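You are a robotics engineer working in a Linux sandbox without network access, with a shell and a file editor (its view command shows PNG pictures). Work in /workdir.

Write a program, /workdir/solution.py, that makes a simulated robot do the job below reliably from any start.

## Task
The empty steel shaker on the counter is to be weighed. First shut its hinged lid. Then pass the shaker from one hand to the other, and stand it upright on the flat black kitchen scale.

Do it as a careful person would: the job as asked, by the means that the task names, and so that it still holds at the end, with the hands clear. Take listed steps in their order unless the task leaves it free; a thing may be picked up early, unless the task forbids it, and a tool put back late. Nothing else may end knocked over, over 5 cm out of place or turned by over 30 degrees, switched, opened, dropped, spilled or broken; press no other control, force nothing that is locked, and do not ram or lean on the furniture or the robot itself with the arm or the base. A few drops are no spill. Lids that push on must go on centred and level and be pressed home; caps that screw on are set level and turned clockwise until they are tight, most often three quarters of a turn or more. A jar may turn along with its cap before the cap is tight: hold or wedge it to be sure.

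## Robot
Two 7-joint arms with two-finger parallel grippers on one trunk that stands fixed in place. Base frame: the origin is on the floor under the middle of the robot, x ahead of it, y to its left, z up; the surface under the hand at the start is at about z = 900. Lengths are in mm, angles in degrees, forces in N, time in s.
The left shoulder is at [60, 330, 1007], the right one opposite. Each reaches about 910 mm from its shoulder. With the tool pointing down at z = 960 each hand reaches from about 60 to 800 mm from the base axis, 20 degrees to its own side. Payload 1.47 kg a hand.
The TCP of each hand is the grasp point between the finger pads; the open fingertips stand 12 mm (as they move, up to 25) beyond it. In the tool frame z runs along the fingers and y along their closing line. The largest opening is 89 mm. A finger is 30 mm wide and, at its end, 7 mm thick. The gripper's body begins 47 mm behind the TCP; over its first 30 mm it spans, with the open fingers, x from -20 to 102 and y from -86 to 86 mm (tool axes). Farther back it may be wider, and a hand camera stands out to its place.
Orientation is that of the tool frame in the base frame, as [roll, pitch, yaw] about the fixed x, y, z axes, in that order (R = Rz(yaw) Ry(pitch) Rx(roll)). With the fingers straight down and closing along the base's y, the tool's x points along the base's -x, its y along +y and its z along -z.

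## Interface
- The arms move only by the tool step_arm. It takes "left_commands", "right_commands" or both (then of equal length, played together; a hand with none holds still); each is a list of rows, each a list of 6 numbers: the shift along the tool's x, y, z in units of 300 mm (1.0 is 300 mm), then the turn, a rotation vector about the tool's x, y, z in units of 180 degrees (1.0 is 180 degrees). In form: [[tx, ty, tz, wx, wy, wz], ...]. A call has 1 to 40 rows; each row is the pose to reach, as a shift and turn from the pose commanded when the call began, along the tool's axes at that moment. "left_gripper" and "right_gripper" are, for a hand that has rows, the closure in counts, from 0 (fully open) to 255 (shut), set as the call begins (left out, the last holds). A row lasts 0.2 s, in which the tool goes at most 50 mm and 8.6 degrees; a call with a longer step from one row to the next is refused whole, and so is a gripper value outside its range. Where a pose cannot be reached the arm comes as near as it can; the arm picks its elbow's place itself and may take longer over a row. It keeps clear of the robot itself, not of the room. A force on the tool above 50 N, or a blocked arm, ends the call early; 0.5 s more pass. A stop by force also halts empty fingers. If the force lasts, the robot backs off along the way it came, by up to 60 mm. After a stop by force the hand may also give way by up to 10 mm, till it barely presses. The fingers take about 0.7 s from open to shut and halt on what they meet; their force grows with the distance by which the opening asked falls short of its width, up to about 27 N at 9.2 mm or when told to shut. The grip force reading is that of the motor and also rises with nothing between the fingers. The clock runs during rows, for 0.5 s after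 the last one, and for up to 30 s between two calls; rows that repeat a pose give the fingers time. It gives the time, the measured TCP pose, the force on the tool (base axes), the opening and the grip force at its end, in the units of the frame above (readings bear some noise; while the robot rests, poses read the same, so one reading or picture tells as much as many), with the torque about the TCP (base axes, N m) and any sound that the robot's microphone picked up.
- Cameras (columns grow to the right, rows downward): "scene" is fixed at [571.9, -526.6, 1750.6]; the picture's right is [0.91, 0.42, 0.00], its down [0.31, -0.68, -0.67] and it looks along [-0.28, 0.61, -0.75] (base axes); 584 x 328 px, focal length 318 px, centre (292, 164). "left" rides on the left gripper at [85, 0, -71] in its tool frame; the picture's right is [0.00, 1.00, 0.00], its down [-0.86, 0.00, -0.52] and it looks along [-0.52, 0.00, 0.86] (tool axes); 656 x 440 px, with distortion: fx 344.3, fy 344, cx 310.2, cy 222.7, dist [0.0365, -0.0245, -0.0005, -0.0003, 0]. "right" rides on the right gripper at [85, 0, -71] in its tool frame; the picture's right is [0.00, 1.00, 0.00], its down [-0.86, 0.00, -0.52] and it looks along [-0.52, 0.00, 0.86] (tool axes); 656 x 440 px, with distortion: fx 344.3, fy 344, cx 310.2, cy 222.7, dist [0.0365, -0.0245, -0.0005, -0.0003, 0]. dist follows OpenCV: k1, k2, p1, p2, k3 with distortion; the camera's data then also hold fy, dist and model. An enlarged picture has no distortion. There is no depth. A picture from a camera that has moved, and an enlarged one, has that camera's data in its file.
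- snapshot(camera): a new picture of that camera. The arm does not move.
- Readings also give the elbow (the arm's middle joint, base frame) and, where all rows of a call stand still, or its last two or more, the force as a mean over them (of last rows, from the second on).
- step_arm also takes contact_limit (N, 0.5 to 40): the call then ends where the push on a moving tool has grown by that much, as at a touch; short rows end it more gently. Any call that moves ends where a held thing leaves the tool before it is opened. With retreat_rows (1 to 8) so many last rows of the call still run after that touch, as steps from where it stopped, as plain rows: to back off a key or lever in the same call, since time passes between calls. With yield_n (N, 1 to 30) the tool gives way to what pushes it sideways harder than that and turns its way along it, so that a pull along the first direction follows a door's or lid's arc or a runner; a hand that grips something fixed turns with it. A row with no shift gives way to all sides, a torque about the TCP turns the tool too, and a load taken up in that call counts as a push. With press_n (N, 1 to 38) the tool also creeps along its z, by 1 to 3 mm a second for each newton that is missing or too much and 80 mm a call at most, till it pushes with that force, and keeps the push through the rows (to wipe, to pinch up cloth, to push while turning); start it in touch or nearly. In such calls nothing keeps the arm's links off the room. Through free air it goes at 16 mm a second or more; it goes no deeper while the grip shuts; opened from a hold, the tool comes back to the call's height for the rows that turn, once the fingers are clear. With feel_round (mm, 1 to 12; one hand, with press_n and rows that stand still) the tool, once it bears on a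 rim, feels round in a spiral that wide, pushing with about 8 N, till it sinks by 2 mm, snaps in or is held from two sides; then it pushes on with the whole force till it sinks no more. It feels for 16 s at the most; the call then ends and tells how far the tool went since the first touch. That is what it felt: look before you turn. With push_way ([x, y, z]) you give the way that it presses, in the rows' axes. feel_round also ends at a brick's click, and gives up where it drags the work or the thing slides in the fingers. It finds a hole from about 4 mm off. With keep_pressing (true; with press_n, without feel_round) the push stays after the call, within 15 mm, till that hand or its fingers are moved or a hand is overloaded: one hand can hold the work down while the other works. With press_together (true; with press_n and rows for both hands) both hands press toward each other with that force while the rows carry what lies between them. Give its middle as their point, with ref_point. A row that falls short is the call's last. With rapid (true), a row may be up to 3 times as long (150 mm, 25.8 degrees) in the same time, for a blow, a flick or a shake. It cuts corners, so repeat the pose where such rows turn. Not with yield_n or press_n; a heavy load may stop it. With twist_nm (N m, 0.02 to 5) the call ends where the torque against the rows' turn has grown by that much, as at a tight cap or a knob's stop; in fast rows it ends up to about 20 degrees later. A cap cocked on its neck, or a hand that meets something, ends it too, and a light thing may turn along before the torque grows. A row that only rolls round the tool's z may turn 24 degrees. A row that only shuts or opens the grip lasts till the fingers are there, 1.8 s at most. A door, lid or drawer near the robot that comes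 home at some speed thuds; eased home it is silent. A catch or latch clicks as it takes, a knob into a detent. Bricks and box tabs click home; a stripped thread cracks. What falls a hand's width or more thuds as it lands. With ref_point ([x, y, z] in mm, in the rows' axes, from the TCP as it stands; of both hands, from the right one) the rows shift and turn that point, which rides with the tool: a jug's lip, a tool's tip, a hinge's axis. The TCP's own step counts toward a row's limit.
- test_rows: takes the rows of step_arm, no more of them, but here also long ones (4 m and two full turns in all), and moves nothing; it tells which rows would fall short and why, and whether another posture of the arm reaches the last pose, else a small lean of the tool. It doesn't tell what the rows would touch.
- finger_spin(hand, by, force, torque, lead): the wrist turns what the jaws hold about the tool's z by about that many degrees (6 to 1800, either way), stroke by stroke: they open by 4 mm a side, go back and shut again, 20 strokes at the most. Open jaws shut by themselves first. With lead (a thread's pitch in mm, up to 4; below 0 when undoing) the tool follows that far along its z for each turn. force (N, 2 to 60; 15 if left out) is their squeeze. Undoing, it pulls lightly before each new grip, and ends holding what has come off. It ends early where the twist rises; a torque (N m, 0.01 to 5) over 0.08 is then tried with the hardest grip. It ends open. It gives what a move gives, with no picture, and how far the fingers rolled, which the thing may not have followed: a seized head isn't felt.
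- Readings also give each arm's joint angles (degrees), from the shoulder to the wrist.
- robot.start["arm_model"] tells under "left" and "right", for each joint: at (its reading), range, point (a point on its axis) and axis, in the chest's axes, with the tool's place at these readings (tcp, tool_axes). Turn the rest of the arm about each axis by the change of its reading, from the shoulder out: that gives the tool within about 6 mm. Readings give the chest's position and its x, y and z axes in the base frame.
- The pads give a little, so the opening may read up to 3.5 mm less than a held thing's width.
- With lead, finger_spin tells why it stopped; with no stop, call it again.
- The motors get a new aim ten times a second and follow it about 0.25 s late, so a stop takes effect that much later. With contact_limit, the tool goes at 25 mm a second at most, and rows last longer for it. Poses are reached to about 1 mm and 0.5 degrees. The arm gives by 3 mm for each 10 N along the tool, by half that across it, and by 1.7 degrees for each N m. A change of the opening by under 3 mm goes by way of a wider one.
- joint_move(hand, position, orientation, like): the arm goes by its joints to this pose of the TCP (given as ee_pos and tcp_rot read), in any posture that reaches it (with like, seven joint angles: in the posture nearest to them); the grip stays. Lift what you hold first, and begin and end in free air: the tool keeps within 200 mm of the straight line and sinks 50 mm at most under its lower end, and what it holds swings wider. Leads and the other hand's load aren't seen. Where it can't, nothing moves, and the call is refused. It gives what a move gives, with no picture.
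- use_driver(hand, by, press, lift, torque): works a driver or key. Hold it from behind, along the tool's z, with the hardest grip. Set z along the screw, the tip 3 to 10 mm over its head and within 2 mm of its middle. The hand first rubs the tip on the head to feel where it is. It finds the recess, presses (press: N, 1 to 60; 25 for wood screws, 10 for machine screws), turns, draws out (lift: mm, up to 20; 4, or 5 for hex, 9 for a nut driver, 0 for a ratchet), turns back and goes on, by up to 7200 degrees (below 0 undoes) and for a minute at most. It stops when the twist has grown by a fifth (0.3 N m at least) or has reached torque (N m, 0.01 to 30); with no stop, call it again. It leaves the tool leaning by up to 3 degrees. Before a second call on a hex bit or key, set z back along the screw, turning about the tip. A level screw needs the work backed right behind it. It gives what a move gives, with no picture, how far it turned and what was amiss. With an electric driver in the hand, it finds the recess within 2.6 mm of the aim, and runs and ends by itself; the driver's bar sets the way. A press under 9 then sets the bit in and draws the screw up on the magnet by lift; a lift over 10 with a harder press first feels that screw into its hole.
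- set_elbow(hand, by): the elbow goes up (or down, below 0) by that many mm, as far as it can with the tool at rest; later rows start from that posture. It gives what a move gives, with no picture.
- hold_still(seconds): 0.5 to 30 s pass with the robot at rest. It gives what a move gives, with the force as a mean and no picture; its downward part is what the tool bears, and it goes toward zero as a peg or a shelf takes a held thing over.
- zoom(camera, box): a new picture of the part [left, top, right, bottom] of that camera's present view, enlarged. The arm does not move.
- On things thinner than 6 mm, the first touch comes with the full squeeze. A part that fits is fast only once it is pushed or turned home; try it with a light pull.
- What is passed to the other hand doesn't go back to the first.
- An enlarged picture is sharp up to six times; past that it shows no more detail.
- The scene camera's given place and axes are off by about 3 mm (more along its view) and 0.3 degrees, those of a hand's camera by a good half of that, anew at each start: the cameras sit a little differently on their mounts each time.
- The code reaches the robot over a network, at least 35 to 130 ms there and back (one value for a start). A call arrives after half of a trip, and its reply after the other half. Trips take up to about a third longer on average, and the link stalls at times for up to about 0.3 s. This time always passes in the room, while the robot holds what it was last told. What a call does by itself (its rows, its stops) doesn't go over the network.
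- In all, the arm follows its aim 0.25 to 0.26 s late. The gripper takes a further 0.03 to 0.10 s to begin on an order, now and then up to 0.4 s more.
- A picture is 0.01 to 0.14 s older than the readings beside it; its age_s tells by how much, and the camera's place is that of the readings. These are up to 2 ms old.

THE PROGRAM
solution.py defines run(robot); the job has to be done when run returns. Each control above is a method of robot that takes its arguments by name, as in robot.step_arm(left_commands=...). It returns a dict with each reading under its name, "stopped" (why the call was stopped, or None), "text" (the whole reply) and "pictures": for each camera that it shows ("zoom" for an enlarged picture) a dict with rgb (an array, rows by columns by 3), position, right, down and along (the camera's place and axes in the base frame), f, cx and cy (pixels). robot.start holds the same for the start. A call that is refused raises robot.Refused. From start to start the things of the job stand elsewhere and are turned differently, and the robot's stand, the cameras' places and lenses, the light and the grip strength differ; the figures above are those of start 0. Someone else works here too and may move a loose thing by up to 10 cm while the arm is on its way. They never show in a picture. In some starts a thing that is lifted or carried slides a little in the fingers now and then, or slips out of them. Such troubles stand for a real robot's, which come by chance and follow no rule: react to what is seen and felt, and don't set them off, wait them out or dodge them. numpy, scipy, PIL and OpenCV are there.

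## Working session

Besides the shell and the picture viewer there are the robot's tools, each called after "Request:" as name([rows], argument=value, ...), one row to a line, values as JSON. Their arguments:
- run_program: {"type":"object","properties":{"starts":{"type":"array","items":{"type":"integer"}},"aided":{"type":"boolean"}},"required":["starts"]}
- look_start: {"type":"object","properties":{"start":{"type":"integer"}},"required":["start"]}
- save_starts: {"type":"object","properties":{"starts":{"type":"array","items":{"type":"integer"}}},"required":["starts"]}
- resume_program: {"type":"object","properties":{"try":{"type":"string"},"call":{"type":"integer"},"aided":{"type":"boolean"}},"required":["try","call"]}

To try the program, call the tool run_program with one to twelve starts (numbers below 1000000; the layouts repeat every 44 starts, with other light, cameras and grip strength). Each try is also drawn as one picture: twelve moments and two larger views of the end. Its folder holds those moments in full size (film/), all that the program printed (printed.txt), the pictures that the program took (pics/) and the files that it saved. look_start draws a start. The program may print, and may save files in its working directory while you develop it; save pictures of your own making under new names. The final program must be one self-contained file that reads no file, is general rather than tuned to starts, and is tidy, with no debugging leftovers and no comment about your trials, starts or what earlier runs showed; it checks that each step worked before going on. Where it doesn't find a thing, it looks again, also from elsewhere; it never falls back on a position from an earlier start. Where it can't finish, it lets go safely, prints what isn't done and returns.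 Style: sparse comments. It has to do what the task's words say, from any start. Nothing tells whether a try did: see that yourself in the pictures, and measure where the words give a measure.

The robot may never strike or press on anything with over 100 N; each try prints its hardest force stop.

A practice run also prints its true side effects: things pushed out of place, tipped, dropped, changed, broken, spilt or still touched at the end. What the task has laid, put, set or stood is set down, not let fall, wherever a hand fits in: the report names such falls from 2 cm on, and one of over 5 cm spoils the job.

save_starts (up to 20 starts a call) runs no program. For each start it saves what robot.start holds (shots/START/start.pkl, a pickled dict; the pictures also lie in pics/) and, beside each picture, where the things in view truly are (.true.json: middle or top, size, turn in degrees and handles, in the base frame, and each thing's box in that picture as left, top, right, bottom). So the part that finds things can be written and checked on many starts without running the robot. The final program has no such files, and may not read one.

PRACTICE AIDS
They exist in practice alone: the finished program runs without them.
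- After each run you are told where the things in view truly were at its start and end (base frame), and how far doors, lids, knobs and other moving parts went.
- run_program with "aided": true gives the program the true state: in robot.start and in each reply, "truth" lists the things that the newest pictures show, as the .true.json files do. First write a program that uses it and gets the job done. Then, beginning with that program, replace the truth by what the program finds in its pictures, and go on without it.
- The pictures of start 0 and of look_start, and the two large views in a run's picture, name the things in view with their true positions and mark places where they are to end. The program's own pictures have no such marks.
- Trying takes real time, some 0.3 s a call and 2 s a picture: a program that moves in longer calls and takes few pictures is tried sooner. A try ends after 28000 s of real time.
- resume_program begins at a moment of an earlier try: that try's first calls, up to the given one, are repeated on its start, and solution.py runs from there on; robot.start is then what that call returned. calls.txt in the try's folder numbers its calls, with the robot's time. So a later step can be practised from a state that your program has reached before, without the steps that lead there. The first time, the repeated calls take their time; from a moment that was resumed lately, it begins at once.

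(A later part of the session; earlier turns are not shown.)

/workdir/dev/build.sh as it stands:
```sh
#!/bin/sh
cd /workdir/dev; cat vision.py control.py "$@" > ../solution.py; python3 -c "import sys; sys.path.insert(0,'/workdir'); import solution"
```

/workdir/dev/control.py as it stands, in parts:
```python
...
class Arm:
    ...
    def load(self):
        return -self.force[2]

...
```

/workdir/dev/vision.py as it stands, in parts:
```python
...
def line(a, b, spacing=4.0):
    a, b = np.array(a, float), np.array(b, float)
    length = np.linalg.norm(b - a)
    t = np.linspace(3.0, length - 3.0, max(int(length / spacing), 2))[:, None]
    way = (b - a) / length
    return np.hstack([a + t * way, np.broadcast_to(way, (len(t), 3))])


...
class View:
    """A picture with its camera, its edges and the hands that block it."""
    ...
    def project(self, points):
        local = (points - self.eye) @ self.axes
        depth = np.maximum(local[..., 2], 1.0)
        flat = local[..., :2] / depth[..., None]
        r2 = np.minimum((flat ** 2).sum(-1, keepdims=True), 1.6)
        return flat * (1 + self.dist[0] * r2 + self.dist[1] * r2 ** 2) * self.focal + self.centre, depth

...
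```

View /workdir/runs/019_start38/film.png

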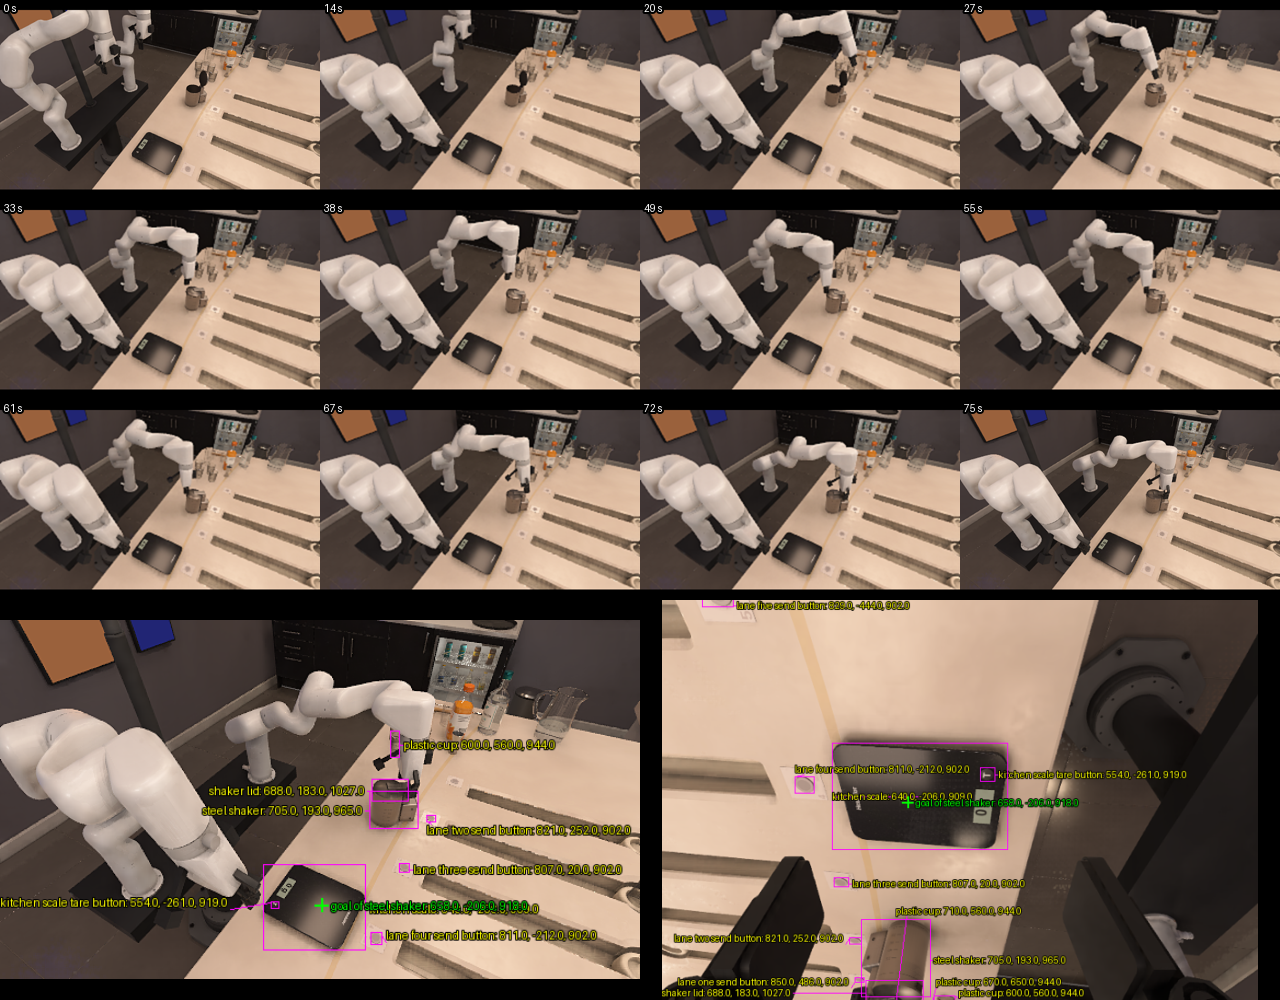

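```bash
cd /workdir; cp solution.py dev/solution_019.py; ls runs/019_start38 runs/019_start38/pics; cut -c1-260 runs/019_start38/calls.txt; echo; cut -c1-220 runs/019_start41/calls.txt; ls dev; cat dev/debug.py
```

```text
runs/019_start38:
calls.txt
film
film.png
pics
printed.txt
solution.py

runs/019_start38/pics:
000_left.json
000_left.png
000_right.json
000_right.png
000_scene.json
000_scene.png
005_left.json
005_left.png
012_left.json
012_left.png
019_left.json
019_left.png
021_left.json
021_left.png
046_left.json
046_left.png
049_left.json
049_left.png
1 14.3 s step_arm
2 15.2 s step_arm
3 18.0 s step_arm
4 18.1 s snapshot
5 20.3 s step_arm
6 27.5 s step_arm
7 29.0 s step_arm
8 30.6 s step_arm
9 30.6 s snapshot
10 32.9 s step_arm
11 36.5 s step_arm
12 38.0 s step_arm
13 39.2 s step_arm
14 39.3 s snapshot
15 41.3 s step_arm
16 41.4 s snapshot
17 43.4 s step_arm
18 46.1 s step_arm
19 47.1 s step_arm
20 48.1 s step_arm
21 49.0 s step_arm
22 50.0 s step_arm
23 51.0 s step_arm
24 51.9 s step_arm
25 52.9 s step_arm
26 53.8 s step_arm
27 54.8 s step_arm
28 55.7 s step_arm
29 56.7 s step_arm
30 57.7 s step_arm
31 58.6 s step_arm
32 59.6 s step_arm
33 60.5 s step_arm
34 61.5 s step_arm
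35 63.2 s step_arm
36 64.5 s step_arm
37 64.6 s snapshot
38 66.6 s step_arm
39 66.7 s snapshot
40 70.0 s step_arm
41 71.0 s step_arm
42 71.9 s step_arm
43 73.2 s step_arm
44 74.2 s step_arm
45 75.1 s step_arm

1 14.4 s step_arm
2 15.2 s step_arm
3 18.4 s step_arm
4 18.5 s snapshot
5 20.8 s step_arm
6 27.9 s step_arm
7 29.5 s step_arm
8 31.3 s step_arm
9 31.4 s snapshot
10 33.7 s step_arm
11 36.4 s step_arm
12 37.3 s step_arm
13 38.3 s step_arm
14 39.3 s step_arm
15 40.3 s step_arm
16 41.3 s step_arm
17 42.2 s step_arm
18 43.2 s step_arm
19 44.2 s step_arm
20 45.2 s step_arm
21 46.2 s step_arm
22 47.2 s step_arm
23 48.1 s step_arm
24 49.1 s step_arm
25 50.1 s step_arm
26 51.1 s step_arm
27 52.1 s step_arm
28 53.0 s step_arm
29 54.0 s step_arm
30 55.1 s step_arm
31 56.5 s step_arm
32 57.7 s step_arm
33 57.8 s snapshot
34 59.9 s step_arm
35 59.9 s snapshot
36 63.8 s step_arm
37 65.0 s step_arm
38 65.0 s snapshot
39 66.3 s step_arm
40 68.9 s step_arm
41 68.9 s snapshot
42 82.3 s step_arm
43 82.4 s snapshot
44 82.6 s snapshot
45 86.5 s step_arm
46 86.5 s snapshot
47 86.7 s snapshot
48 90.8 s step_arm
49 92.0 s step_arm
50 92.1 s snapshot
51 92.2 s snapshot
52 94.2 s step_arm
53 94.3 s snapshot
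54 94.4 s snapshot
55 95.9 s step_arm
56 97.7 s step_arm
57 99.5 s step_arm
58 99.6 s snapshot
59 99.8 s snapshot
60 101.3 s step_arm
61 115.5 s step_arm
62 115.5 s snapshot
63 115.7 s snapshot
64 116.1 s snapshot
65 120.4 s step_arm
66 121.6 s step_arm
67 123.6 s step_arm
68 126.0 s step_arm
69 126.0 s snapshot
70 126.2 s snapshot
71 127.8 s snapshot
72 127.9 s snapshot
aided1.py
aided2.py
brief.py
build.sh
common.py
control.py
control_v1.py
debug.py
dims.py
exp_press.py
fing.py
force_blind.py
force_recover.py
log005.pkl
log006_0.pkl
log006_11.pkl
log006_21.pkl
log006_4.pkl
m0.jpg
m1.jpg
m2.jpg
m3.jpg
m4.jpg
m5.jpg
m6.jpg
m7.jpg
mont.py
ortho.py
ov.py
over.py
solution_019.py
summ.py
v.jpg
views6.pkl
vision.py
vt.py


import pickle as _pk, sys as _sys
_real_run = run
_OUT = []; _PICS = []; _TRUTH = {}
def _p(*a): _OUT.append(' '.join(str(x) for x in a))
def _where():
    f = _sys._getframe(2); names = []
    while f:
        if isinstance(f.f_locals.get('self'), Job): names.append(f.f_code.co_name)
        f = f.f_back
    return '<'.join([n for n in names if n not in ('move_held','ever_wider')][:2])
def _r(v, n=0): return '[' + ' '.join(f'{x:.{n}f}' for x in v) + ']'
class _Spy:
    def __init__(s, r): s.r = r; s.start = r.start; s.Refused = r.Refused; s.last = r.start; s.n = 0
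    def step_arm(s, **k):
        r = s.last = s.r.step_arm(**k); s.n += 1
        h = 'left' if 'left_commands' in k else 'right'
        lean, spin = lean_and_spin(tool_frame(r, h).axes)
        extra = [l[:60] for l in r['text'].split('\n') if not l.startswith(('left', 'right', 'chest', 'time_s', 'stop'))]
        _p(s.n, r['time_s'], _where(), h[0], _r(r[h + '_ee_pos']), _r([spin, *lean]), 'F' + _r(r[h + '_contact_force']), 'T%.2f' % np.linalg.norm(r[h + '_wrist_torque']), 'w%.1f/%.0f' % (r[h + '_grip_width'], r[h + '_grip_force']), _r(r[h + '_joint angles']), ('STOP ' + r['stopped'].split(':', 1)[-1][:50]) if r['stopped'] else '', *extra)
        return r
    def hold_still(s, **k):
        s.n += 1; s.last = s.r.hold_still(**k); return s.last
    def snapshot(s, camera):
        r = s.r.snapshot(camera=camera); s.n += 1
        _TRUTH.update({t['name']: t for t in r.get('truth', [])})
        pic = dict(r['pictures'][camera]); pic['rgb'] = cv2.imencode('.png', pic['rgb'])[1]
        _PICS.append((s.n, _where(), camera, pic, {k: v for k, v in s.last.items() if k not in ('pictures', 'truth')}, dict(_TRUTH)))
        return r
    def __getattr__(s, k): return getattr(s.r, k)
def _spy(name):
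    f = globals()[name]
    def g(*a, **k):
        r = f(*a, **k)
        if isinstance(_sys._getframe(1).f_locals.get('self'), Job):
            scale = name == 'search_scale' or a[1:2] and a[1] is scale_outline
            e = ''
            if scale and 'kitchen scale pan' in _TRUTH: e = 'ERR' + _r(r.frame.out(PAN) - _TRUTH['kitchen scale pan']['top'], 1)
            if not scale and 'steel shaker' in _TRUTH:
                t = _TRUTH['steel shaker']; T = upright((0, 0, 0), t['yaw']) @ Frame((0, 0, 0), turn((0, -t['tilt'], 0)))
                T = T.shifted(np.array(t['centre']) - T.out((26, 0, 65)))
                e = 'ERR' + _r(T.into(r.frame.out((60, 0, 80))) - (60, 0, 80), 1) + ' %.1f true tilt %d lid %s' % (wrap(r.frame.yaw - t['yaw']), t['tilt'], _TRUTH.get('shaker lid', {}).get('now'))
            _p('    >', _where(), 'scale' if scale else name, len(a[0]), _r(r.frame.out(PAN if scale else SHAKER_MIDDLE), 1), 'yaw %.1f tilt %.1f lid %d m %.2f/%d' % (r.frame.yaw, r.frame.tilt, r.lid, r.match, r.seen), e)
        return r
    globals()[name] = g
for _n in ('refine', 'search_scale', 'search_shaker', 'track_shaker'): _spy(_n)
def run(robot):
    _TRUTH.update({t['name']: t for t in robot.start.get('truth', [])})
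    try: _real_run(_Spy(robot))
    finally:
        open('log.txt', 'w').write('\n'.join(_OUT) + '\n'); _pk.dump(_PICS, open('pics.pkl', 'wb'))
```

```bash
cd /workdir; dev/build.sh debug.py; ls shots | tr '\n' ' '; cat dev/force_recover.py | head -80; cat dev/over.py dev/brief.py; python3 - <<'E'
import pickle, json, glob, re, numpy as np
s=pickle.load(open(sorted(glob.glob('shots/*/start.pkl'))[0],'rb'))
print(s['arm_model']['left']['range'], s['arm_model']['left']['point'][0])
E
```

```text
0 1 10 11 12 13 14 15 16 17 18 19 2 20 21 22 23 24 25 26 27 28 29 3 30 31 4 4400 440010 440011 440012 440015 440019 440021 440025 440030 4401 4402 44020 44021 44022 44023 44024 44025 44026 44027 44028 44029 4403 44030 44031 4404 4405 4406 4407 4408 4409 4410 4411 4412 4413 4414 4415 4416 4417 4418 4419 5 6 7 8 9 
_bring = Job.bring_over_pan
_count = [0]
def _forced(self):
    k = _count[0]; _count[0] += 1
    if k == 0: self.check_hold(); return
    if k <= 3:
        self.check_hold()
        self.carry(self.scale.out(PAN) + [(0, 135, 0), (15, 105, 0), (-10, 40, 0)][k - 1], -90 + (0, 15, -10)[k - 1]); self.check_hold(); return
    _bring(self)
Job.bring_over_pan = _forced
import sys,glob,re
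for d in sorted(glob.glob(f'/workdir/runs/{sys.argv[1]}*'),key=lambda x:int(x.split('start')[1])):
    L=open(d+'/log.txt').read().split('\n'); seq=[]; ms={}; tilt=0; fmax=0; grip=0
    for l in L:
        m=re.match(r'\d+ [\d.]+ (\w+)\S* ([lr]) .*F\[(.*?)\].* w([\d.]+)/(\d+)',l)
        if m:
            k=m[1].replace('_lid','').replace('hand_over','HO').replace('bring_over_pan','bop')
            if k not in('inspect','watch','bop') and (not seq or seq[-1]!=k): seq.append(k)
            f=sum(float(x)**2 for x in m[3].split())**.5; fmax=max(fmax,f)
            if 30<float(m[4])<45: grip=max(grip,int(m[5]))
        m=re.match(r'\s+> (\w+)\S* (\w+) .* tilt ([\d.]+) lid \d+ m ([\d.]+)/(\d+)',l)
        if m and 'stands_on_pan' not in l:
            k=m[1][:9] if m[2]!='scale' else 'scale'; ms[k]=min(ms.get(k,1),float(m[4])); tilt=max(tilt,float(m[3]))
    print(d.split('start')[1],open(d+'/printed.txt').read().strip()[:8],' '.join(seq),'| grip',grip,'F%.0f'%fmax,'tilt',tilt,' '.join(f'{k}:{v}' for k,v in ms.items()))
import sys,glob,re
for d in sorted(glob.glob(f'/workdir/runs/{sys.argv[1]}*'),key=lambda x:int(x.split('start')[1])):
    L=open(d+'/log.txt').read().split('\n'); print('==',d.split('/')[-1],open(d+'/printed.txt').read().strip()[-150:])
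    for l in L:
        if len(sys.argv)>2 and re.search(sys.argv[2],l): print(re.sub(r'<\w+|the force on the tool | true','',re.sub(r'\[[-\d ]{15,}\] ?$','',l)).strip()[:170])
[[-175.0, 175.0], [-116.0, 118.0], [-175.0, 175.0], [-3.0, 181.0], [-175.0, 175.0], [-95.0, 178.0], [-175.0, 175.0]] [60.0, 330.0, 0.0]
```

Request:
run_program(starts=[38,41], aided=true)

```text
start 38: the program ran to its end; ended at 85 s after 52 calls; force stops 0; side effects: none; picture: runs/020_start38/film.png
truly, at the start (base frame, mm): shaker lid middle [701.0, 276.0, 1088.0], turned to 100.0 degrees (shut 0.0, open 100.0); steel shaker middle [677.0, 252.0, 965.0], turned 43.0 degrees; kitchen scale pan top [658.0, -206.0, 918.0], turned -90.0 degrees
truly, at the end (base frame, mm): shaker lid middle [675.0, 178.0, 1027.0], turned to -0.0 degrees (shut 0.0, open 100.0); steel shaker middle [692.0, 188.0, 965.0], turned 30.0 degrees; kitchen scale pan top [658.0, -206.0, 918.0], turned -90.0 degrees; lane two send button middle [821.0, 252.0, 902.0], slid to -0.0 (shut 0.0, open 2.0); lane three send button middle [807.0, 20.0, 902.0], slid to -0.0 (shut 0.0, open 2.0); kitchen scale tare button middle [554.0, -261.0, 919.0], slid to -0.0 (shut 0.0, open 2.0); kitchen scale middle [640.0, -206.0, 909.0], turned -90.0 degrees; lane four send button middle [811.0, -212.0, 902.0], slid to -0.0 (shut 0.0, open 2.0); lane one send button middle [850.0, 486.0, 902.0], slid to -0.0 (shut 0.0, open 2.0); plastic cup middle [710.0, 560.0, 944.0], turned 10.0 degrees; plastic cup middle [600.0, 560.0, 944.0], turned -90.0 degrees
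truly, parts that move: shaker lid turns from 0 (shut) to 100 (open) degrees: 100 at the start, -0 to 100 on the way, -0 at the end; kitchen scale tare button slides from 0 (shut) to 2 (open) mm: -0 at the start, -0 to -0 on the way, -0 at the end; lane five send button slides from 0 (shut) to 2 (open) mm: -0 at the start, -0 to -0 on the way, -0 at the end; lane four send button slides from 0 (shut) to 2 (open) mm: -0 at the start, -0 to -0 on the way, -0 at the end; lane two send button slides from 0 (shut) to 2 (open) mm: -0 at the start, -0 to -0 on the way, -0 at the end; lane three send button slides from 0 (shut) to 2 (open) mm: -0 at the start, -0 to -0 on the way, -0 at the end; lane one send button slides from 0 (shut) to 2 (open) mm: -0 at the start, -0 to -0 on the way, -0 at the end
Not done: passing the shaker to the other hand, standing it on the scale (the right hand did not get where it was sent).
The hands could not be fully withdrawn (the left hand did not get where it was sent).

start 41: the program ran to its end; ended at 128 s after 72 calls; force stops 0; side effects: none; picture: runs/020_start41/film.png
truly, at the start (base frame, mm): shaker lid middle [705.0, 235.0, 1088.0], turned to 100.0 degrees (shut 0.0, open 100.0); steel shaker middle [671.0, 232.0, 965.0], turned 5.0 degrees; kitchen scale pan top [658.0, -268.0, 918.0], turned -90.0 degrees
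truly, at the end (base frame, mm): shaker lid middle [658.0, -250.0, 1045.0], turned to -0.0 degrees (shut 0.0, open 100.0); steel shaker middle [658.0, -269.0, 983.0], turned -90.0 degrees; kitchen scale tare button middle [554.0, -323.0, 919.0], slid to -0.0 (shut 0.0, open 2.0); kitchen scale middle [640.0, -268.0, 909.0], turned -90.0 degrees; sponge middle [570.0, -660.0, 916.0]; lane three send button middle [807.0, 120.0, 902.0], slid to -0.0 (shut 0.0, open 2.0); lane five send button middle [829.0, -344.0, 902.0], slid to -0.0 (shut 0.0, open 2.0); lane six send button middle [863.0, -577.0, 902.0], slid to -0.0 (shut 0.0, open 2.0); lane four send button middle [811.0, -112.0, 902.0], slid to -0.0 (shut 0.0, open 2.0)
truly, parts that move: shaker lid turns from 0 (shut) to 100 (open) degrees: 100 at the start, -0 to 100 on the way, -0 at the end; kitchen scale tare button slides from 0 (shut) to 2 (open) mm: -0 at the start, -0 to -0 on the way, -0 at the end; lane five send button slides from 0 (shut) to 2 (open) mm: -0 at the start, -0 to -0 on the way, -0 at the end; lane six send button slides from 0 (shut) to 2 (open) mm: -0 at the start, -0 to -0 on the way, -0 at the end; lane three send button slides from 0 (shut) to 2 (open) mm: -0 at the start, -0 to -0 on the way, -0 at the end; lane two send button slides from 0 (shut) to 2 (open) mm: -0 at the start, -0 to -0 on the way, -0 at the end; lane four send button slides from 0 (shut) to 2 (open) mm: -0 at the start, -0 to -0 on the way, -0 at the end; lane one send button slides from 0 (shut) to 2 (open) mm: -0 at the start, -0 to -0 on the way, -0 at the end
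Done: the lid is shut, and the shaker has changed hands and stands on the scale.
```

```bash
cd /workdir; cut -c1-200 runs/020_start38/log.txt | grep -v "^[0-9]* [0-9.]* ease_home" ; echo; cut -c1-200 runs/020_start41/log.txt | sed -n 12,60p
```

```text
    > survey<work search_shaker 3 [678.5 255.5 900.0] yaw 42.2 tilt 0.0 lid 100 m 0.83/692 ERR[3.4 1.1 -0.0] -0.8 true tilt 0 lid 100.0
    > survey<work scale 3 [658.0 -206.4 918.0] yaw -0.0 tilt 0.0 lid 0 m 0.81/384 ERR[0.0 -0.4 0.0]
1 14.0 watch<work r [578 -388 1190] [-87 9 -6] F[-1 -1 0] T0.02 w88.4/0 [-0 11 -14 68 12 97 76] 
2 14.8 watch<work r [581 -390 1188] [-89 9 -6] F[1 -1 1] T0.05 w88.4/0 [-0 12 -14 68 13 97 78] 
3 17.6 inspect<shut_lid l [614 238 1195] [-138 -2 -12] F[0 0 1] T0.05 w89.0/0 [54 20 -63 67 21 91 -140] 
    > find_shaker<inspect search_shaker 1 [677.2 254.1 900.0] yaw 43.9 tilt 0.0 lid 100 m 0.89/316 ERR[1.6 2.0 -0.0] 0.9 true tilt 0 lid 100.0
5 19.8 tip_lid<shut_lid l [728 313 1196] [-136 -0 -28] F[0 -0 -0] T0.04 w0.0/22 [37 31 -59 60 33 74 -149] 
6 27.0 tip_lid<shut_lid l [655 245 1121] [-136 -1 -28] F[-0 0 1] T0.04 w0.0/23 [80 11 -77 99 11 51 -135] 
7 28.6 tip_lid<shut_lid l [648 236 1197] [-136 -1 -28] F[-0 0 0] T0.02 w0.0/23 [78 12 -76 85 12 64 -134] 
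8 30.3 inspect<shut_lid l [614 236 1195] [-136 -2 -12] F[-0 -1 0] T0.04 w88.8/0 [56 22 -66 66 23 92 -139] 
    > find_shaker<inspect search_shaker 1 [676.7 252.8 900.0] yaw 41.2 tilt 0.0 lid 7 m 0.86/265 ERR[0.4 -0.2 0.0] -1.8 true tilt 0 lid 6.9
10 32.5 press_lid<shut_lid l [618 203 1086] [-138 -1 -2] F[0 -0 0] T0.03 w0.0/19 [55 30 -62 73 27 90 -141] 
11 36.1 press_lid<shut_lid l [618 202 1050] [-139 -1 -2] F[0 1 0] T0.05 w0.0/19 [59 30 -63 80 27 84 -142] 
12 37.7 press_lid<shut_lid l [619 203 1126] [-139 -0 -2] F[0 0 0] T0.02 w0.0/20 [49 31 -60 62 27 98 -140] 
13 39.0 inspect<press_lid l [637 233 1133] [-139 -1 -6] F[0 0 -0] T0.04 w88.7/0 [48 31 -62 64 29 94 -144] 
    > find_shaker<inspect search_shaker 1 [698.9 189.0 900.0] yaw 29.8 tilt 0.0 lid 7 m 0.85/266 ERR[1.8 1.1 0.0] -0.2 true tilt 0 lid 6.9
15 41.2 inspect<press_lid l [649 175 1134] [-150 -2 -10] F[1 -1 -1] T0.04 w88.7/0 [51 30 -59 64 28 88 -150] 
    > find_shaker<inspect search_shaker 1 [698.2 188.8 900.0] yaw 31.4 tilt 0.0 lid 7 m 0.88/258 ERR[1.1 2.2 0.0] 1.4 true tilt 0 lid 6.9
17 43.2 press_lid<shut_lid l [631 150 1085] [-149 -2 -6] F[0 0 -1] T0.01 w0.1/23 [58 31 -60 71 28 86 -146] 
18 45.8 press_lid<shut_lid l [632 150 1066] [-149 -2 -6] F[0 0 2] T0.02 w0.1/23 [59 31 -60 76 28 82 -147] STOP  the force on the tool changed by as much as was a
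33 60.8 press_lid<shut_lid l [631 150 1126] [-149 -2 -6] F[-0 0 -0] T0.06 w0.1/22 [51 32 -56 61 28 93 -145] 
34 62.0 inspect<press_lid l [648 175 1132] [-149 -3 -10] F[-0 -0 0] T0.07 w88.9/0 [51 31 -59 64 29 89 -148] 
    > find_shaker<inspect search_shaker 1 [698.1 189.2 900.0] yaw 32.1 tilt 0.0 lid 0 m 0.85/233 ERR[1.1 3.1 0.0] 2.1 true tilt 0 lid -0.0
36 64.1 pick_up<pass_shaker l [725 207 1080] [-148 -3 -16] F[0 0 0] T0.02 w69.4/0 [41 39 -54 62 35 77 -153] 
    > still_there<pick_up refine 1 [699.2 188.8 900.0] yaw 30.4 tilt 0.0 lid 0 m 0.96/106 ERR[1.9 1.2 0.0] 0.4 true tilt 0 lid -0.0
38 67.9 pick_up<pass_shaker l [727 207 1015] [-149 -0 -1] F[-0 1 -0] T0.04 w69.4/0 [19 58 -40 24 34 101 -146] 
39 69.4 pick_up<pass_shaker l [726 206 1010] [-150 -0 -1] F[0 1 -0] T0.01 w69.4/0 [15 55 -17 28 14 98 -142] 
    > still_there<pick_up refine 1 [699.7 188.2 900.0] yaw 30.3 tilt 0.0 lid 0 m 0.96/73 ERR[2.0 0.4 0.0] 0.3 true tilt 0 lid -0.0
41 71.2 pick_up<pass_shaker l [725 206 1012] [-150 -0 -1] F[2 -0 3] T0.17 w31.9/28 [15 55 -18 27 14 98 -142] 
42 72.5 pick_up<pass_shaker l [725 206 1012] [-149 -0 -0] F[0 -1 -9] T0.09 w31.9/28 [14 58 -17 21 15 101 -142] 
    > find_scale<pass_shaker scale 1 [658.1 -206.0 918.0] yaw -0.2 tilt 0.0 lid 0 m 0.93/164 ERR[0.1 0.0 0.0]
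44 74.0 carry<pass_shaker l [724 206 1019] [-150 0 -1] F[0 0 -10] T0.22 w31.9/27 [14 54 -10 28 8 98 -141] 
    > check_hold<hand_over track_shaker 2 [695.5 187.4 907.0] yaw 29.7 tilt 0.3 lid 0 m 0.70/310 ERR[2.5 -0.9 -2.1] -0.3 true tilt 2 lid -0.0
47 76.7 hand_over<pass_shaker r [629 -259 1162] [-65 3 3] F[0 0 -0] T0.02 w88.4/0 [6 44 -5 18 7 120 72] 
48 77.7 hand_over<pass_shaker r [629 -256 1160] [-65 3 3] F[-0 -1 -0] T0.05 w88.4/0 [7 43 -5 20 7 120 71] 
49 80.0 set_down<let_go l [722 206 1013] [-150 -0 -1] F[3 1 1] T0.17 w31.9/28 [13 52 -9 33 7 95 -141] 
50 82.5 set_down<let_go l [722 206 1013] [-150 -0 -0] F[0 -0 0] T0.01 w88.5/0 [13 54 -9 28 7 98 -141] 
51 83.7 set_down<let_go l [721 206 1024] [-150 0 -1] F[-1 -0 -0] T0.05 w88.5/0 [12 57 -8 21 7 101 -141] 
52 84.6 set_down<let_go l [719 206 1029] [-150 -0 -1] F[-0 -0 -1] T0.04 w88.5/0 [12 56 -8 22 7 101 -140] 

10 33.4 press_lid<shut_lid l [595 228 1087] [-177 0 0] F[-0 1 -0] T0.00 w0.1/13 [38 17 -34 79 9 87 -172] 
11 36.1 press_lid<shut_lid l [596 227 1067] [-177 0 -0] F[0 0 0] T0.02 w0.1/13 [39 16 -34 84 9 83 -172] STOP  the force on the tool changed by as much as was a
12 37.1 ease_home<press_lid l [595 227 1067] [-177 0 -0] F[0 1 3] T0.03 w0.1/13 [39 16 -33 84 8 83 -171] 
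13 38.1 ease_home<press_lid l [595 227 1067] [-177 0 -0] F[2 -0 3] T0.07 w0.1/16 [39 15 -33 84 8 83 -172] 
14 39.0 ease_home<press_lid l [595 227 1066] [-177 0 -0] F[1 -0 4] T0.13 w0.1/16 [39 15 -33 84 8 83 -172] 
15 40.0 ease_home<press_lid l [595 227 1066] [-177 0 -0] F[-1 1 4] T0.07 w0.1/16 [39 15 -33 84 8 83 -171] 
16 41.0 ease_home<press_lid l [595 227 1066] [-177 0 -0] F[1 0 6] T0.14 w0.1/16 [39 15 -33 85 8 82 -171] 
17 42.0 ease_home<press_lid l [595 227 1066] [-177 0 -1] F[0 2 8] T0.12 w0.1/16 [39 15 -33 85 8 82 -171] 
18 43.0 ease_home<press_lid l [595 227 1066] [-177 0 -1] F[0 1 6] T0.14 w0.1/16 [39 15 -33 85 8 82 -171] 
19 44.0 ease_home<press_lid l [595 227 1065] [-177 -0 -1] F[0 -0 9] T0.11 w0.1/16 [39 15 -33 85 8 82 -171] 
20 44.9 ease_home<press_lid l [595 227 1064] [-177 0 -1] F[-0 1 9] T0.14 w0.1/16 [39 15 -33 85 8 82 -171] 
21 45.9 ease_home<press_lid l [595 227 1064] [-177 0 -1] F[-0 1 10] T0.11 w0.1/16 [39 15 -33 85 8 82 -171] 
22 46.9 ease_home<press_lid l [595 227 1063] [-177 0 -0] F[-3 2 9] T0.09 w0.1/17 [39 15 -33 85 8 82 -171] 
23 47.9 ease_home<press_lid l [595 227 1063] [-177 -0 -1] F[-1 -0 10] T0.17 w0.1/16 [39 15 -33 85 8 82 -171] 
24 48.9 ease_home<press_lid l [595 227 1063] [-177 0 -1] F[-1 1 9] T0.15 w0.1/16 [39 15 -33 85 8 82 -171] 
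25 49.9 ease_home<press_lid l [595 227 1063] [-177 0 -0] F[-2 1 10] T0.07 w0.1/16 [39 15 -33 85 8 82 -171] 
26 50.8 ease_home<press_lid l [595 227 1063] [-177 0 -0] F[-3 1 9] T0.09 w0.1/16 [39 15 -33 85 8 82 -171] 
27 51.8 ease_home<press_lid l [595 227 1062] [-177 0 -0] F[-3 2 8] T0.09 w0.1/17 [39 15 -33 85 8 82 -171] 
28 52.8 ease_home<press_lid l [595 227 1062] [-177 -0 -1] F[-0 0 9] T0.14 w0.1/16 [39 15 -33 86 8 81 -171] 
29 53.8 ease_home<press_lid l [595 227 1062] [-177 -0 -1] F[-0 1 8] T0.16 w0.1/16 [39 15 -33 86 8 81 -171] 
30 54.8 ease_home<press_lid l [594 227 1056] [-177 0 0] F[-1 1 2] T0.02 w0.1/13 [39 15 -33 86 8 81 -171]  heard: click
31 56.1 press_lid<shut_lid l [594 228 1124] [-177 0 0] F[0 0 -0] T0.03 w0.1/13 [35 18 -32 71 9 94 -172] 
32 57.3 inspect<press_lid l [628 229 1134] [-177 -1 -4] F[0 0 -0] T0.04 w88.7/0 [31 23 -31 63 13 93 -174] 
    > find_shaker<inspect search_shaker 1 [671.1 233.5 900.0] yaw 7.6 tilt 0.0 lid 0 m 0.90/231 ERR[0.2 3.0 0.0] 2.6 true tilt 0 lid -0.0
34 59.5 pick_up<pass_shaker l [705 241 1080] [-172 -1 -10] F[0 0 -0] T0.05 w70.1/0 [28 32 -33 61 18 81 -173] 
    > still_there<pick_up refine 1 [673.0 232.5 900.0] yaw 5.8 tilt 0.0 lid 0 m 1.00/94 ERR[2.0 0.7 0.0] 0.8 true tilt 0 lid -0.0
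36 63.4 pick_up<pass_shaker l [706 234 1011] [-174 0 -0] F[-0 1 0] T0.04 w70.1/0 [23 43 -29 51 19 89 -174] 
37 64.6 pick_up<pass_shaker l [706 234 1011] [-175 0 0] F[-0 -1 0] T0.08 w70.1/0 [22 44 -29 50 19 90 -174] 
    > still_there<pick_up refine 1 [673.3 232.0 900.0] yaw 5.8 tilt 0.0 lid 0 m 0.95/79 ERR[2.3 0.3 0.0] 0.8 true tilt 0 lid -0.0
39 66.0 pick_up<pass_shaker l [708 235 1011] [-175 0 0] F[-1 2 0] T0.12 w32.2/22 [22 44 -29 49 20 90 -174] 
40 68.5 pick_up<pass_shaker l [708 235 1052] [-175 0 -0] F[-0 0 -10] T0.22 w32.2/21 [15 52 -26 26 21 103 -171] 
    > find_scale<pass_shaker scale 1 [658.3 -268.6 918.0] yaw -0.2 tilt 0.0 lid 0 m 0.90/164 ERR[0.3 -0.6 0.0]
42 82.0 carry<pass_shaker l [498 -3 1055] [90 -0 0] F[-1 1 -10] T0.20 w32.2/22 [88 28 -68 84 26 86 110] 
    > check_hold<hand_over track_shaker 2 [498.2 27.2 941.5] yaw -89.8 tilt 3.8 lid 0 m 0.85/254 ERR[0.9 0.6 0.6] 0.2 true tilt 5 lid -0.0
45 86.2 hand_over<pass_shaker r [499 -63 1045] [-90 41 0] F[-1 -0 1] T0.04 w88.8/0 [14 -3 3 117 46 62 86] 
    > check_hold<hand_over track_shaker 2 [498.4 26.2 941.6] yaw -89.9 tilt 4.1 lid 0 m 0.96/252 ERR[0.5 0.7 0.9] 0.1 true tilt 5 lid -0.0
48 90.5 reach_round<hand_over r [498 -15 993] [-90 41 0] F[-1 0 -1] T0.02 w88.8/0 [17 2 6 119 49 52 84] 
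49 91.7 reach_round<hand_over r [498 -15 991] [-90 40 0] F[-0 -0 -0] T0.02 w88.8/0 [18 2 6 119 49 52 85] 
    > check_hold<reach_round track_shaker 2 [498.5 24.5 941.7] yaw -89.8 tilt 4.9 lid 0 m 0.90/175 ERR[1.1 0.8 1.4] 0.2 true tilt 5 lid -0.0
52 93.9 hand_over<pass_shaker r [498 -15 990] [-90 40 0] F[0 1 0] T0.11 w42.3/22 [18 2 6 119 49 52 85] 
    > check_hold<hand_over track_shaker 2 [498.4 27.0 941.1] yaw -89.8 tilt 4.1 lid 0 m 0.92/134 ERR[-0.3 0.8 0.4] 0.2 true tilt 5 lid -0.0
55 95.6 hand_over<pass_shaker l [498 -3 1055] [90 0 0] F[0 1 1] T0.04 w69.6/0 [88 28 -68 83 26 86 110] 
56 97.3 hand_over<pass_shaker l [499 -2 1128] [90 0 0] F[0 -0 0] T0.03 w69.6/0 [79 29 -65 66 27 99 112] 
57 99.1 watch<place l [539 80 1191] [90 -10 0] F[-1 1 0] T0.03 w88.7/0 [63 25 -63 59 34 106 103] 
    > check_hold<bring_over_pan track_shaker 2 [498.5 26.9 937.2] yaw -90.0 tilt 5.1 lid 0 m 0.85/281 ERR[-0.3 0.8 0.5] 0.0 true tilt 6 lid -0.0
60 100.9 bring_over_pan<place r [499 -19 990] [-90 44 0] F[-0 -0 -4] T0.32 w42.3/22 [16 2 6 120 54 52 79] 
61 114.8 carry<bring_over_pan r [657 -312 987] [-90 44 -0] F[1 -0 -4] T0.31 w42.3/21 [-8 31 -9 80 47 86 64] 
    > check_hold<bring_over_pan track_shaker 2 [657.7 -268.1 938.1] yaw -90.3 tilt 2.0 lid 0 m 0.79/266 ERR[-1.3 0.6 -0.9] 0.7 true tilt 2 lid -0.0
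    > find_scale<bring_over_pan scale 1 [660.3 -266.8 918.0] yaw 0.7 tilt 0.0 lid 0 m 0.89/120 ERR[2.3 1.2 0.0]
```

View /workdir/runs/019_start41/film.png

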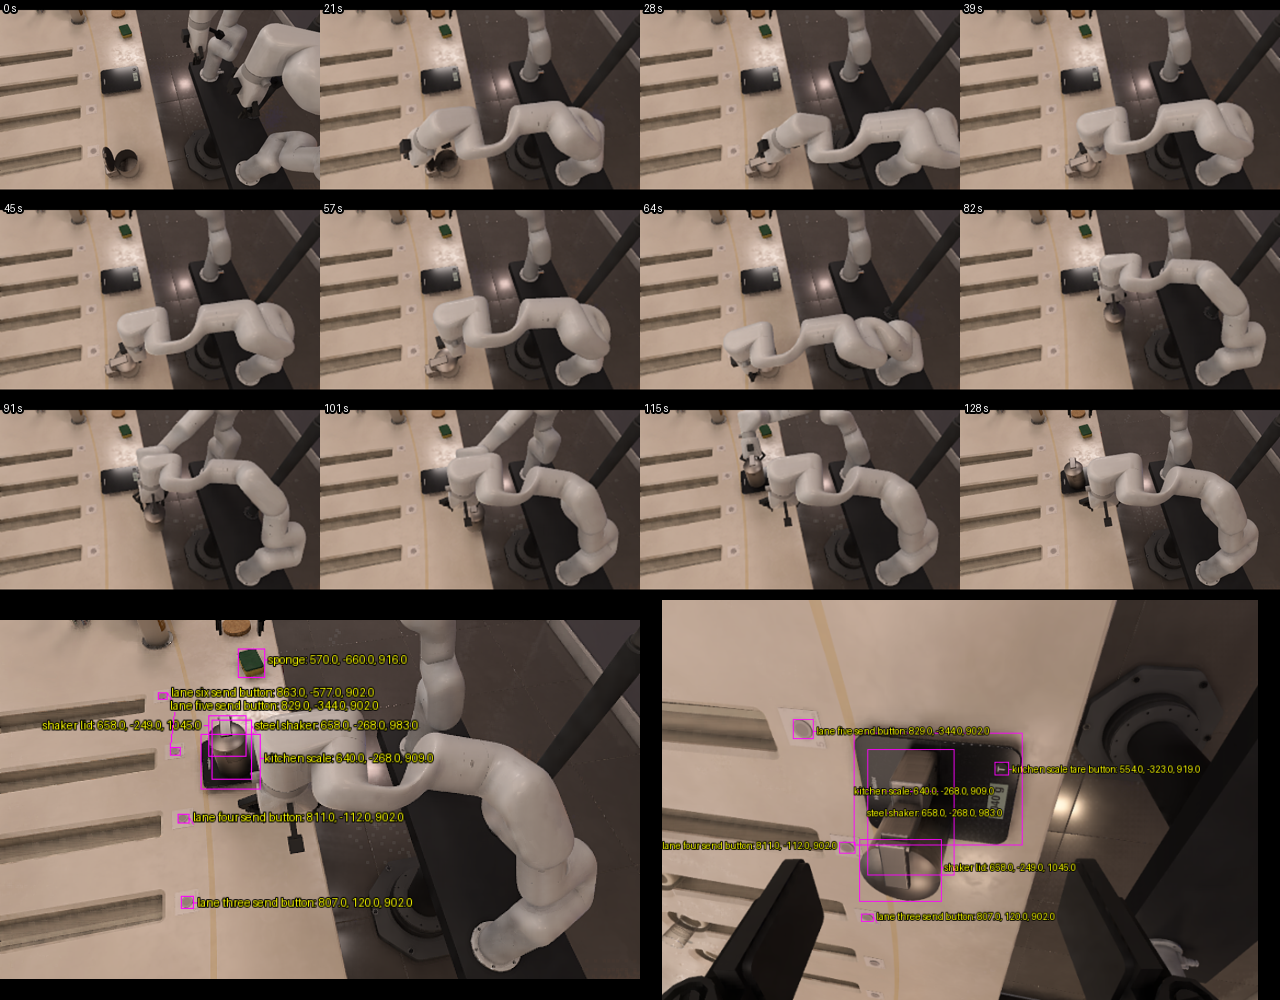

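Request:
save_starts(starts=[32,33,34,35,36,37,38,39,40,41,42,43])

```text
shots/32: start.pkl, pics/000_scene.true.json, pics/000_right.true.json, pics/000_left.true.json
shots/33: start.pkl, pics/000_scene.true.json, pics/000_right.true.json, pics/000_left.true.json
shots/34: start.pkl, pics/000_scene.true.json, pics/000_right.true.json, pics/000_left.true.json
shots/35: start.pkl, pics/000_scene.true.json, pics/000_right.true.json, pics/000_left.true.json
shots/36: start.pkl, pics/000_scene.true.json, pics/000_right.true.json, pics/000_left.true.json
shots/37: start.pkl, pics/000_scene.true.json, pics/000_right.true.json, pics/000_left.true.json
shots/38: start.pkl, pics/000_scene.true.json, pics/000_right.true.json, pics/000_left.true.json
shots/39: start.pkl, pics/000_scene.true.json, pics/000_right.true.json, pics/000_left.true.json
shots/40: start.pkl, pics/000_scene.true.json, pics/000_right.true.json, pics/000_left.true.json
shots/41: start.pkl, pics/000_scene.true.json, pics/000_right.true.json, pics/000_left.true.json
shots/42: start.pkl, pics/000_scene.true.json, pics/000_right.true.json, pics/000_left.true.json
shots/43: start.pkl, pics/000_scene.true.json, pics/000_right.true.json, pics/000_left.true.json
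```

```bash
cd /workdir; cp dev/control.py dev/control_v2.py; cp dev/vision.py dev/vision_v2.py; cat dev/vt.py; cat dev/common.py; nproc
```

```text
from common import *
import vision as V, time, sys
def true_frame(T):
    sh=T['steel shaker']; f=V.upright((0,0,0),sh['yaw'])@V.Frame((0,0,0),V.turn((0,-sh['tilt'],0)))
    return f.shifted(np.array(sh['centre'])-f.out((26,0,65)))
def draw(pic,view,shape,s,k=2,col=(0,255,0),im=None):
    if im is None: im=cv2.resize(pic['rgb'],None,fx=k,fy=k,interpolation=cv2.INTER_CUBIC)
    P,N=view.outline(shape,s.frame,s.lid); px=(view.project(P)[0]+.5)*k-.5
    for p in px: cv2.circle(im,(int(round(p[0])),int(round(p[1]))),1,col,-1)
    return im,px
def err(s,f):
    return np.round(f.into(s.frame.out((60,0,80)))-(60,0,80),1), np.round(V.Rot.from_matrix(f.axes.T@s.frame.axes).as_rotvec(degrees=True),1)
def one(s):
    d,T=load(s); t=time.time()
    views=[V.View(p,V.hand_boxes(d,c)) for c,p in d['pictures'].items()]
    a=V.search_shaker(views); t1=time.time(); b=V.search_scale(views)
    e=err(a,true_frame(T))
    return f"{s} {e[0][:2]} {e[1][2]} lid {a.lid} m {a.match:.2f} {a.seen} | {np.round(b.frame.out(V.PAN)-T['kitchen scale pan']['top'],1)[:2]} {b.frame.yaw:.1f} m {b.match:.2f} {b.seen} t {t1-t:.1f} {time.time()-t1:.1f}"
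if __name__=='__main__':
    from multiprocessing import Pool
    with Pool(2) as p:
        for r in p.imap(one,range(32)): print(r)
import pickle, json, numpy as np, cv2, glob
def load(s):
    d=pickle.load(open(f'/workdir/shots/{s}/start.pkl','rb'))
    T={}
    for c in ('scene','left','right'):
        for t in json.load(open(f'/workdir/shots/{s}/pics/000_{c}.true.json'))['things']:
            e=T.setdefault(t['name'],dict(t,boxes={}))
            if 'box' in t: e['boxes'][c]=t['box']
    return d,T
2
```

```bash
cd /workdir/dev; cat > top.py <<'E'
from common import *
import vision as V
ims=[]
for s in (0,32,36,38,41,43):
    d,T=load(s); p=d['pictures']['scene']; v=V.View(p,[])
    X,Y=np.meshgrid(np.arange(150,900,2.),np.arange(600,-500,-2.))
    px=v.project(np.dstack([X,Y,np.full_like(X,900)]))[0].astype(np.float32)
    im=cv2.remap(p['rgb'],px[...,0],px[...,1],cv2.INTER_LINEAR)[...,::-1].copy()
    for x in range(200,900,100):
        c=(x-150)//2; cv2.line(im,(c,0),(c,549),(0,255,0),1); cv2.putText(im,str(x),(c+2,12),0,.4,(0,255,255),1)
    cv2.putText(im,str(s),(5,540),0,.8,(0,0,255),2); ims.append(im)
cv2.imwrite('top_views.jpg',np.vstack([np.hstack(ims[:3]),np.hstack(ims[3:])]))
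E
python3 top.py
```

```text
(no output)
```

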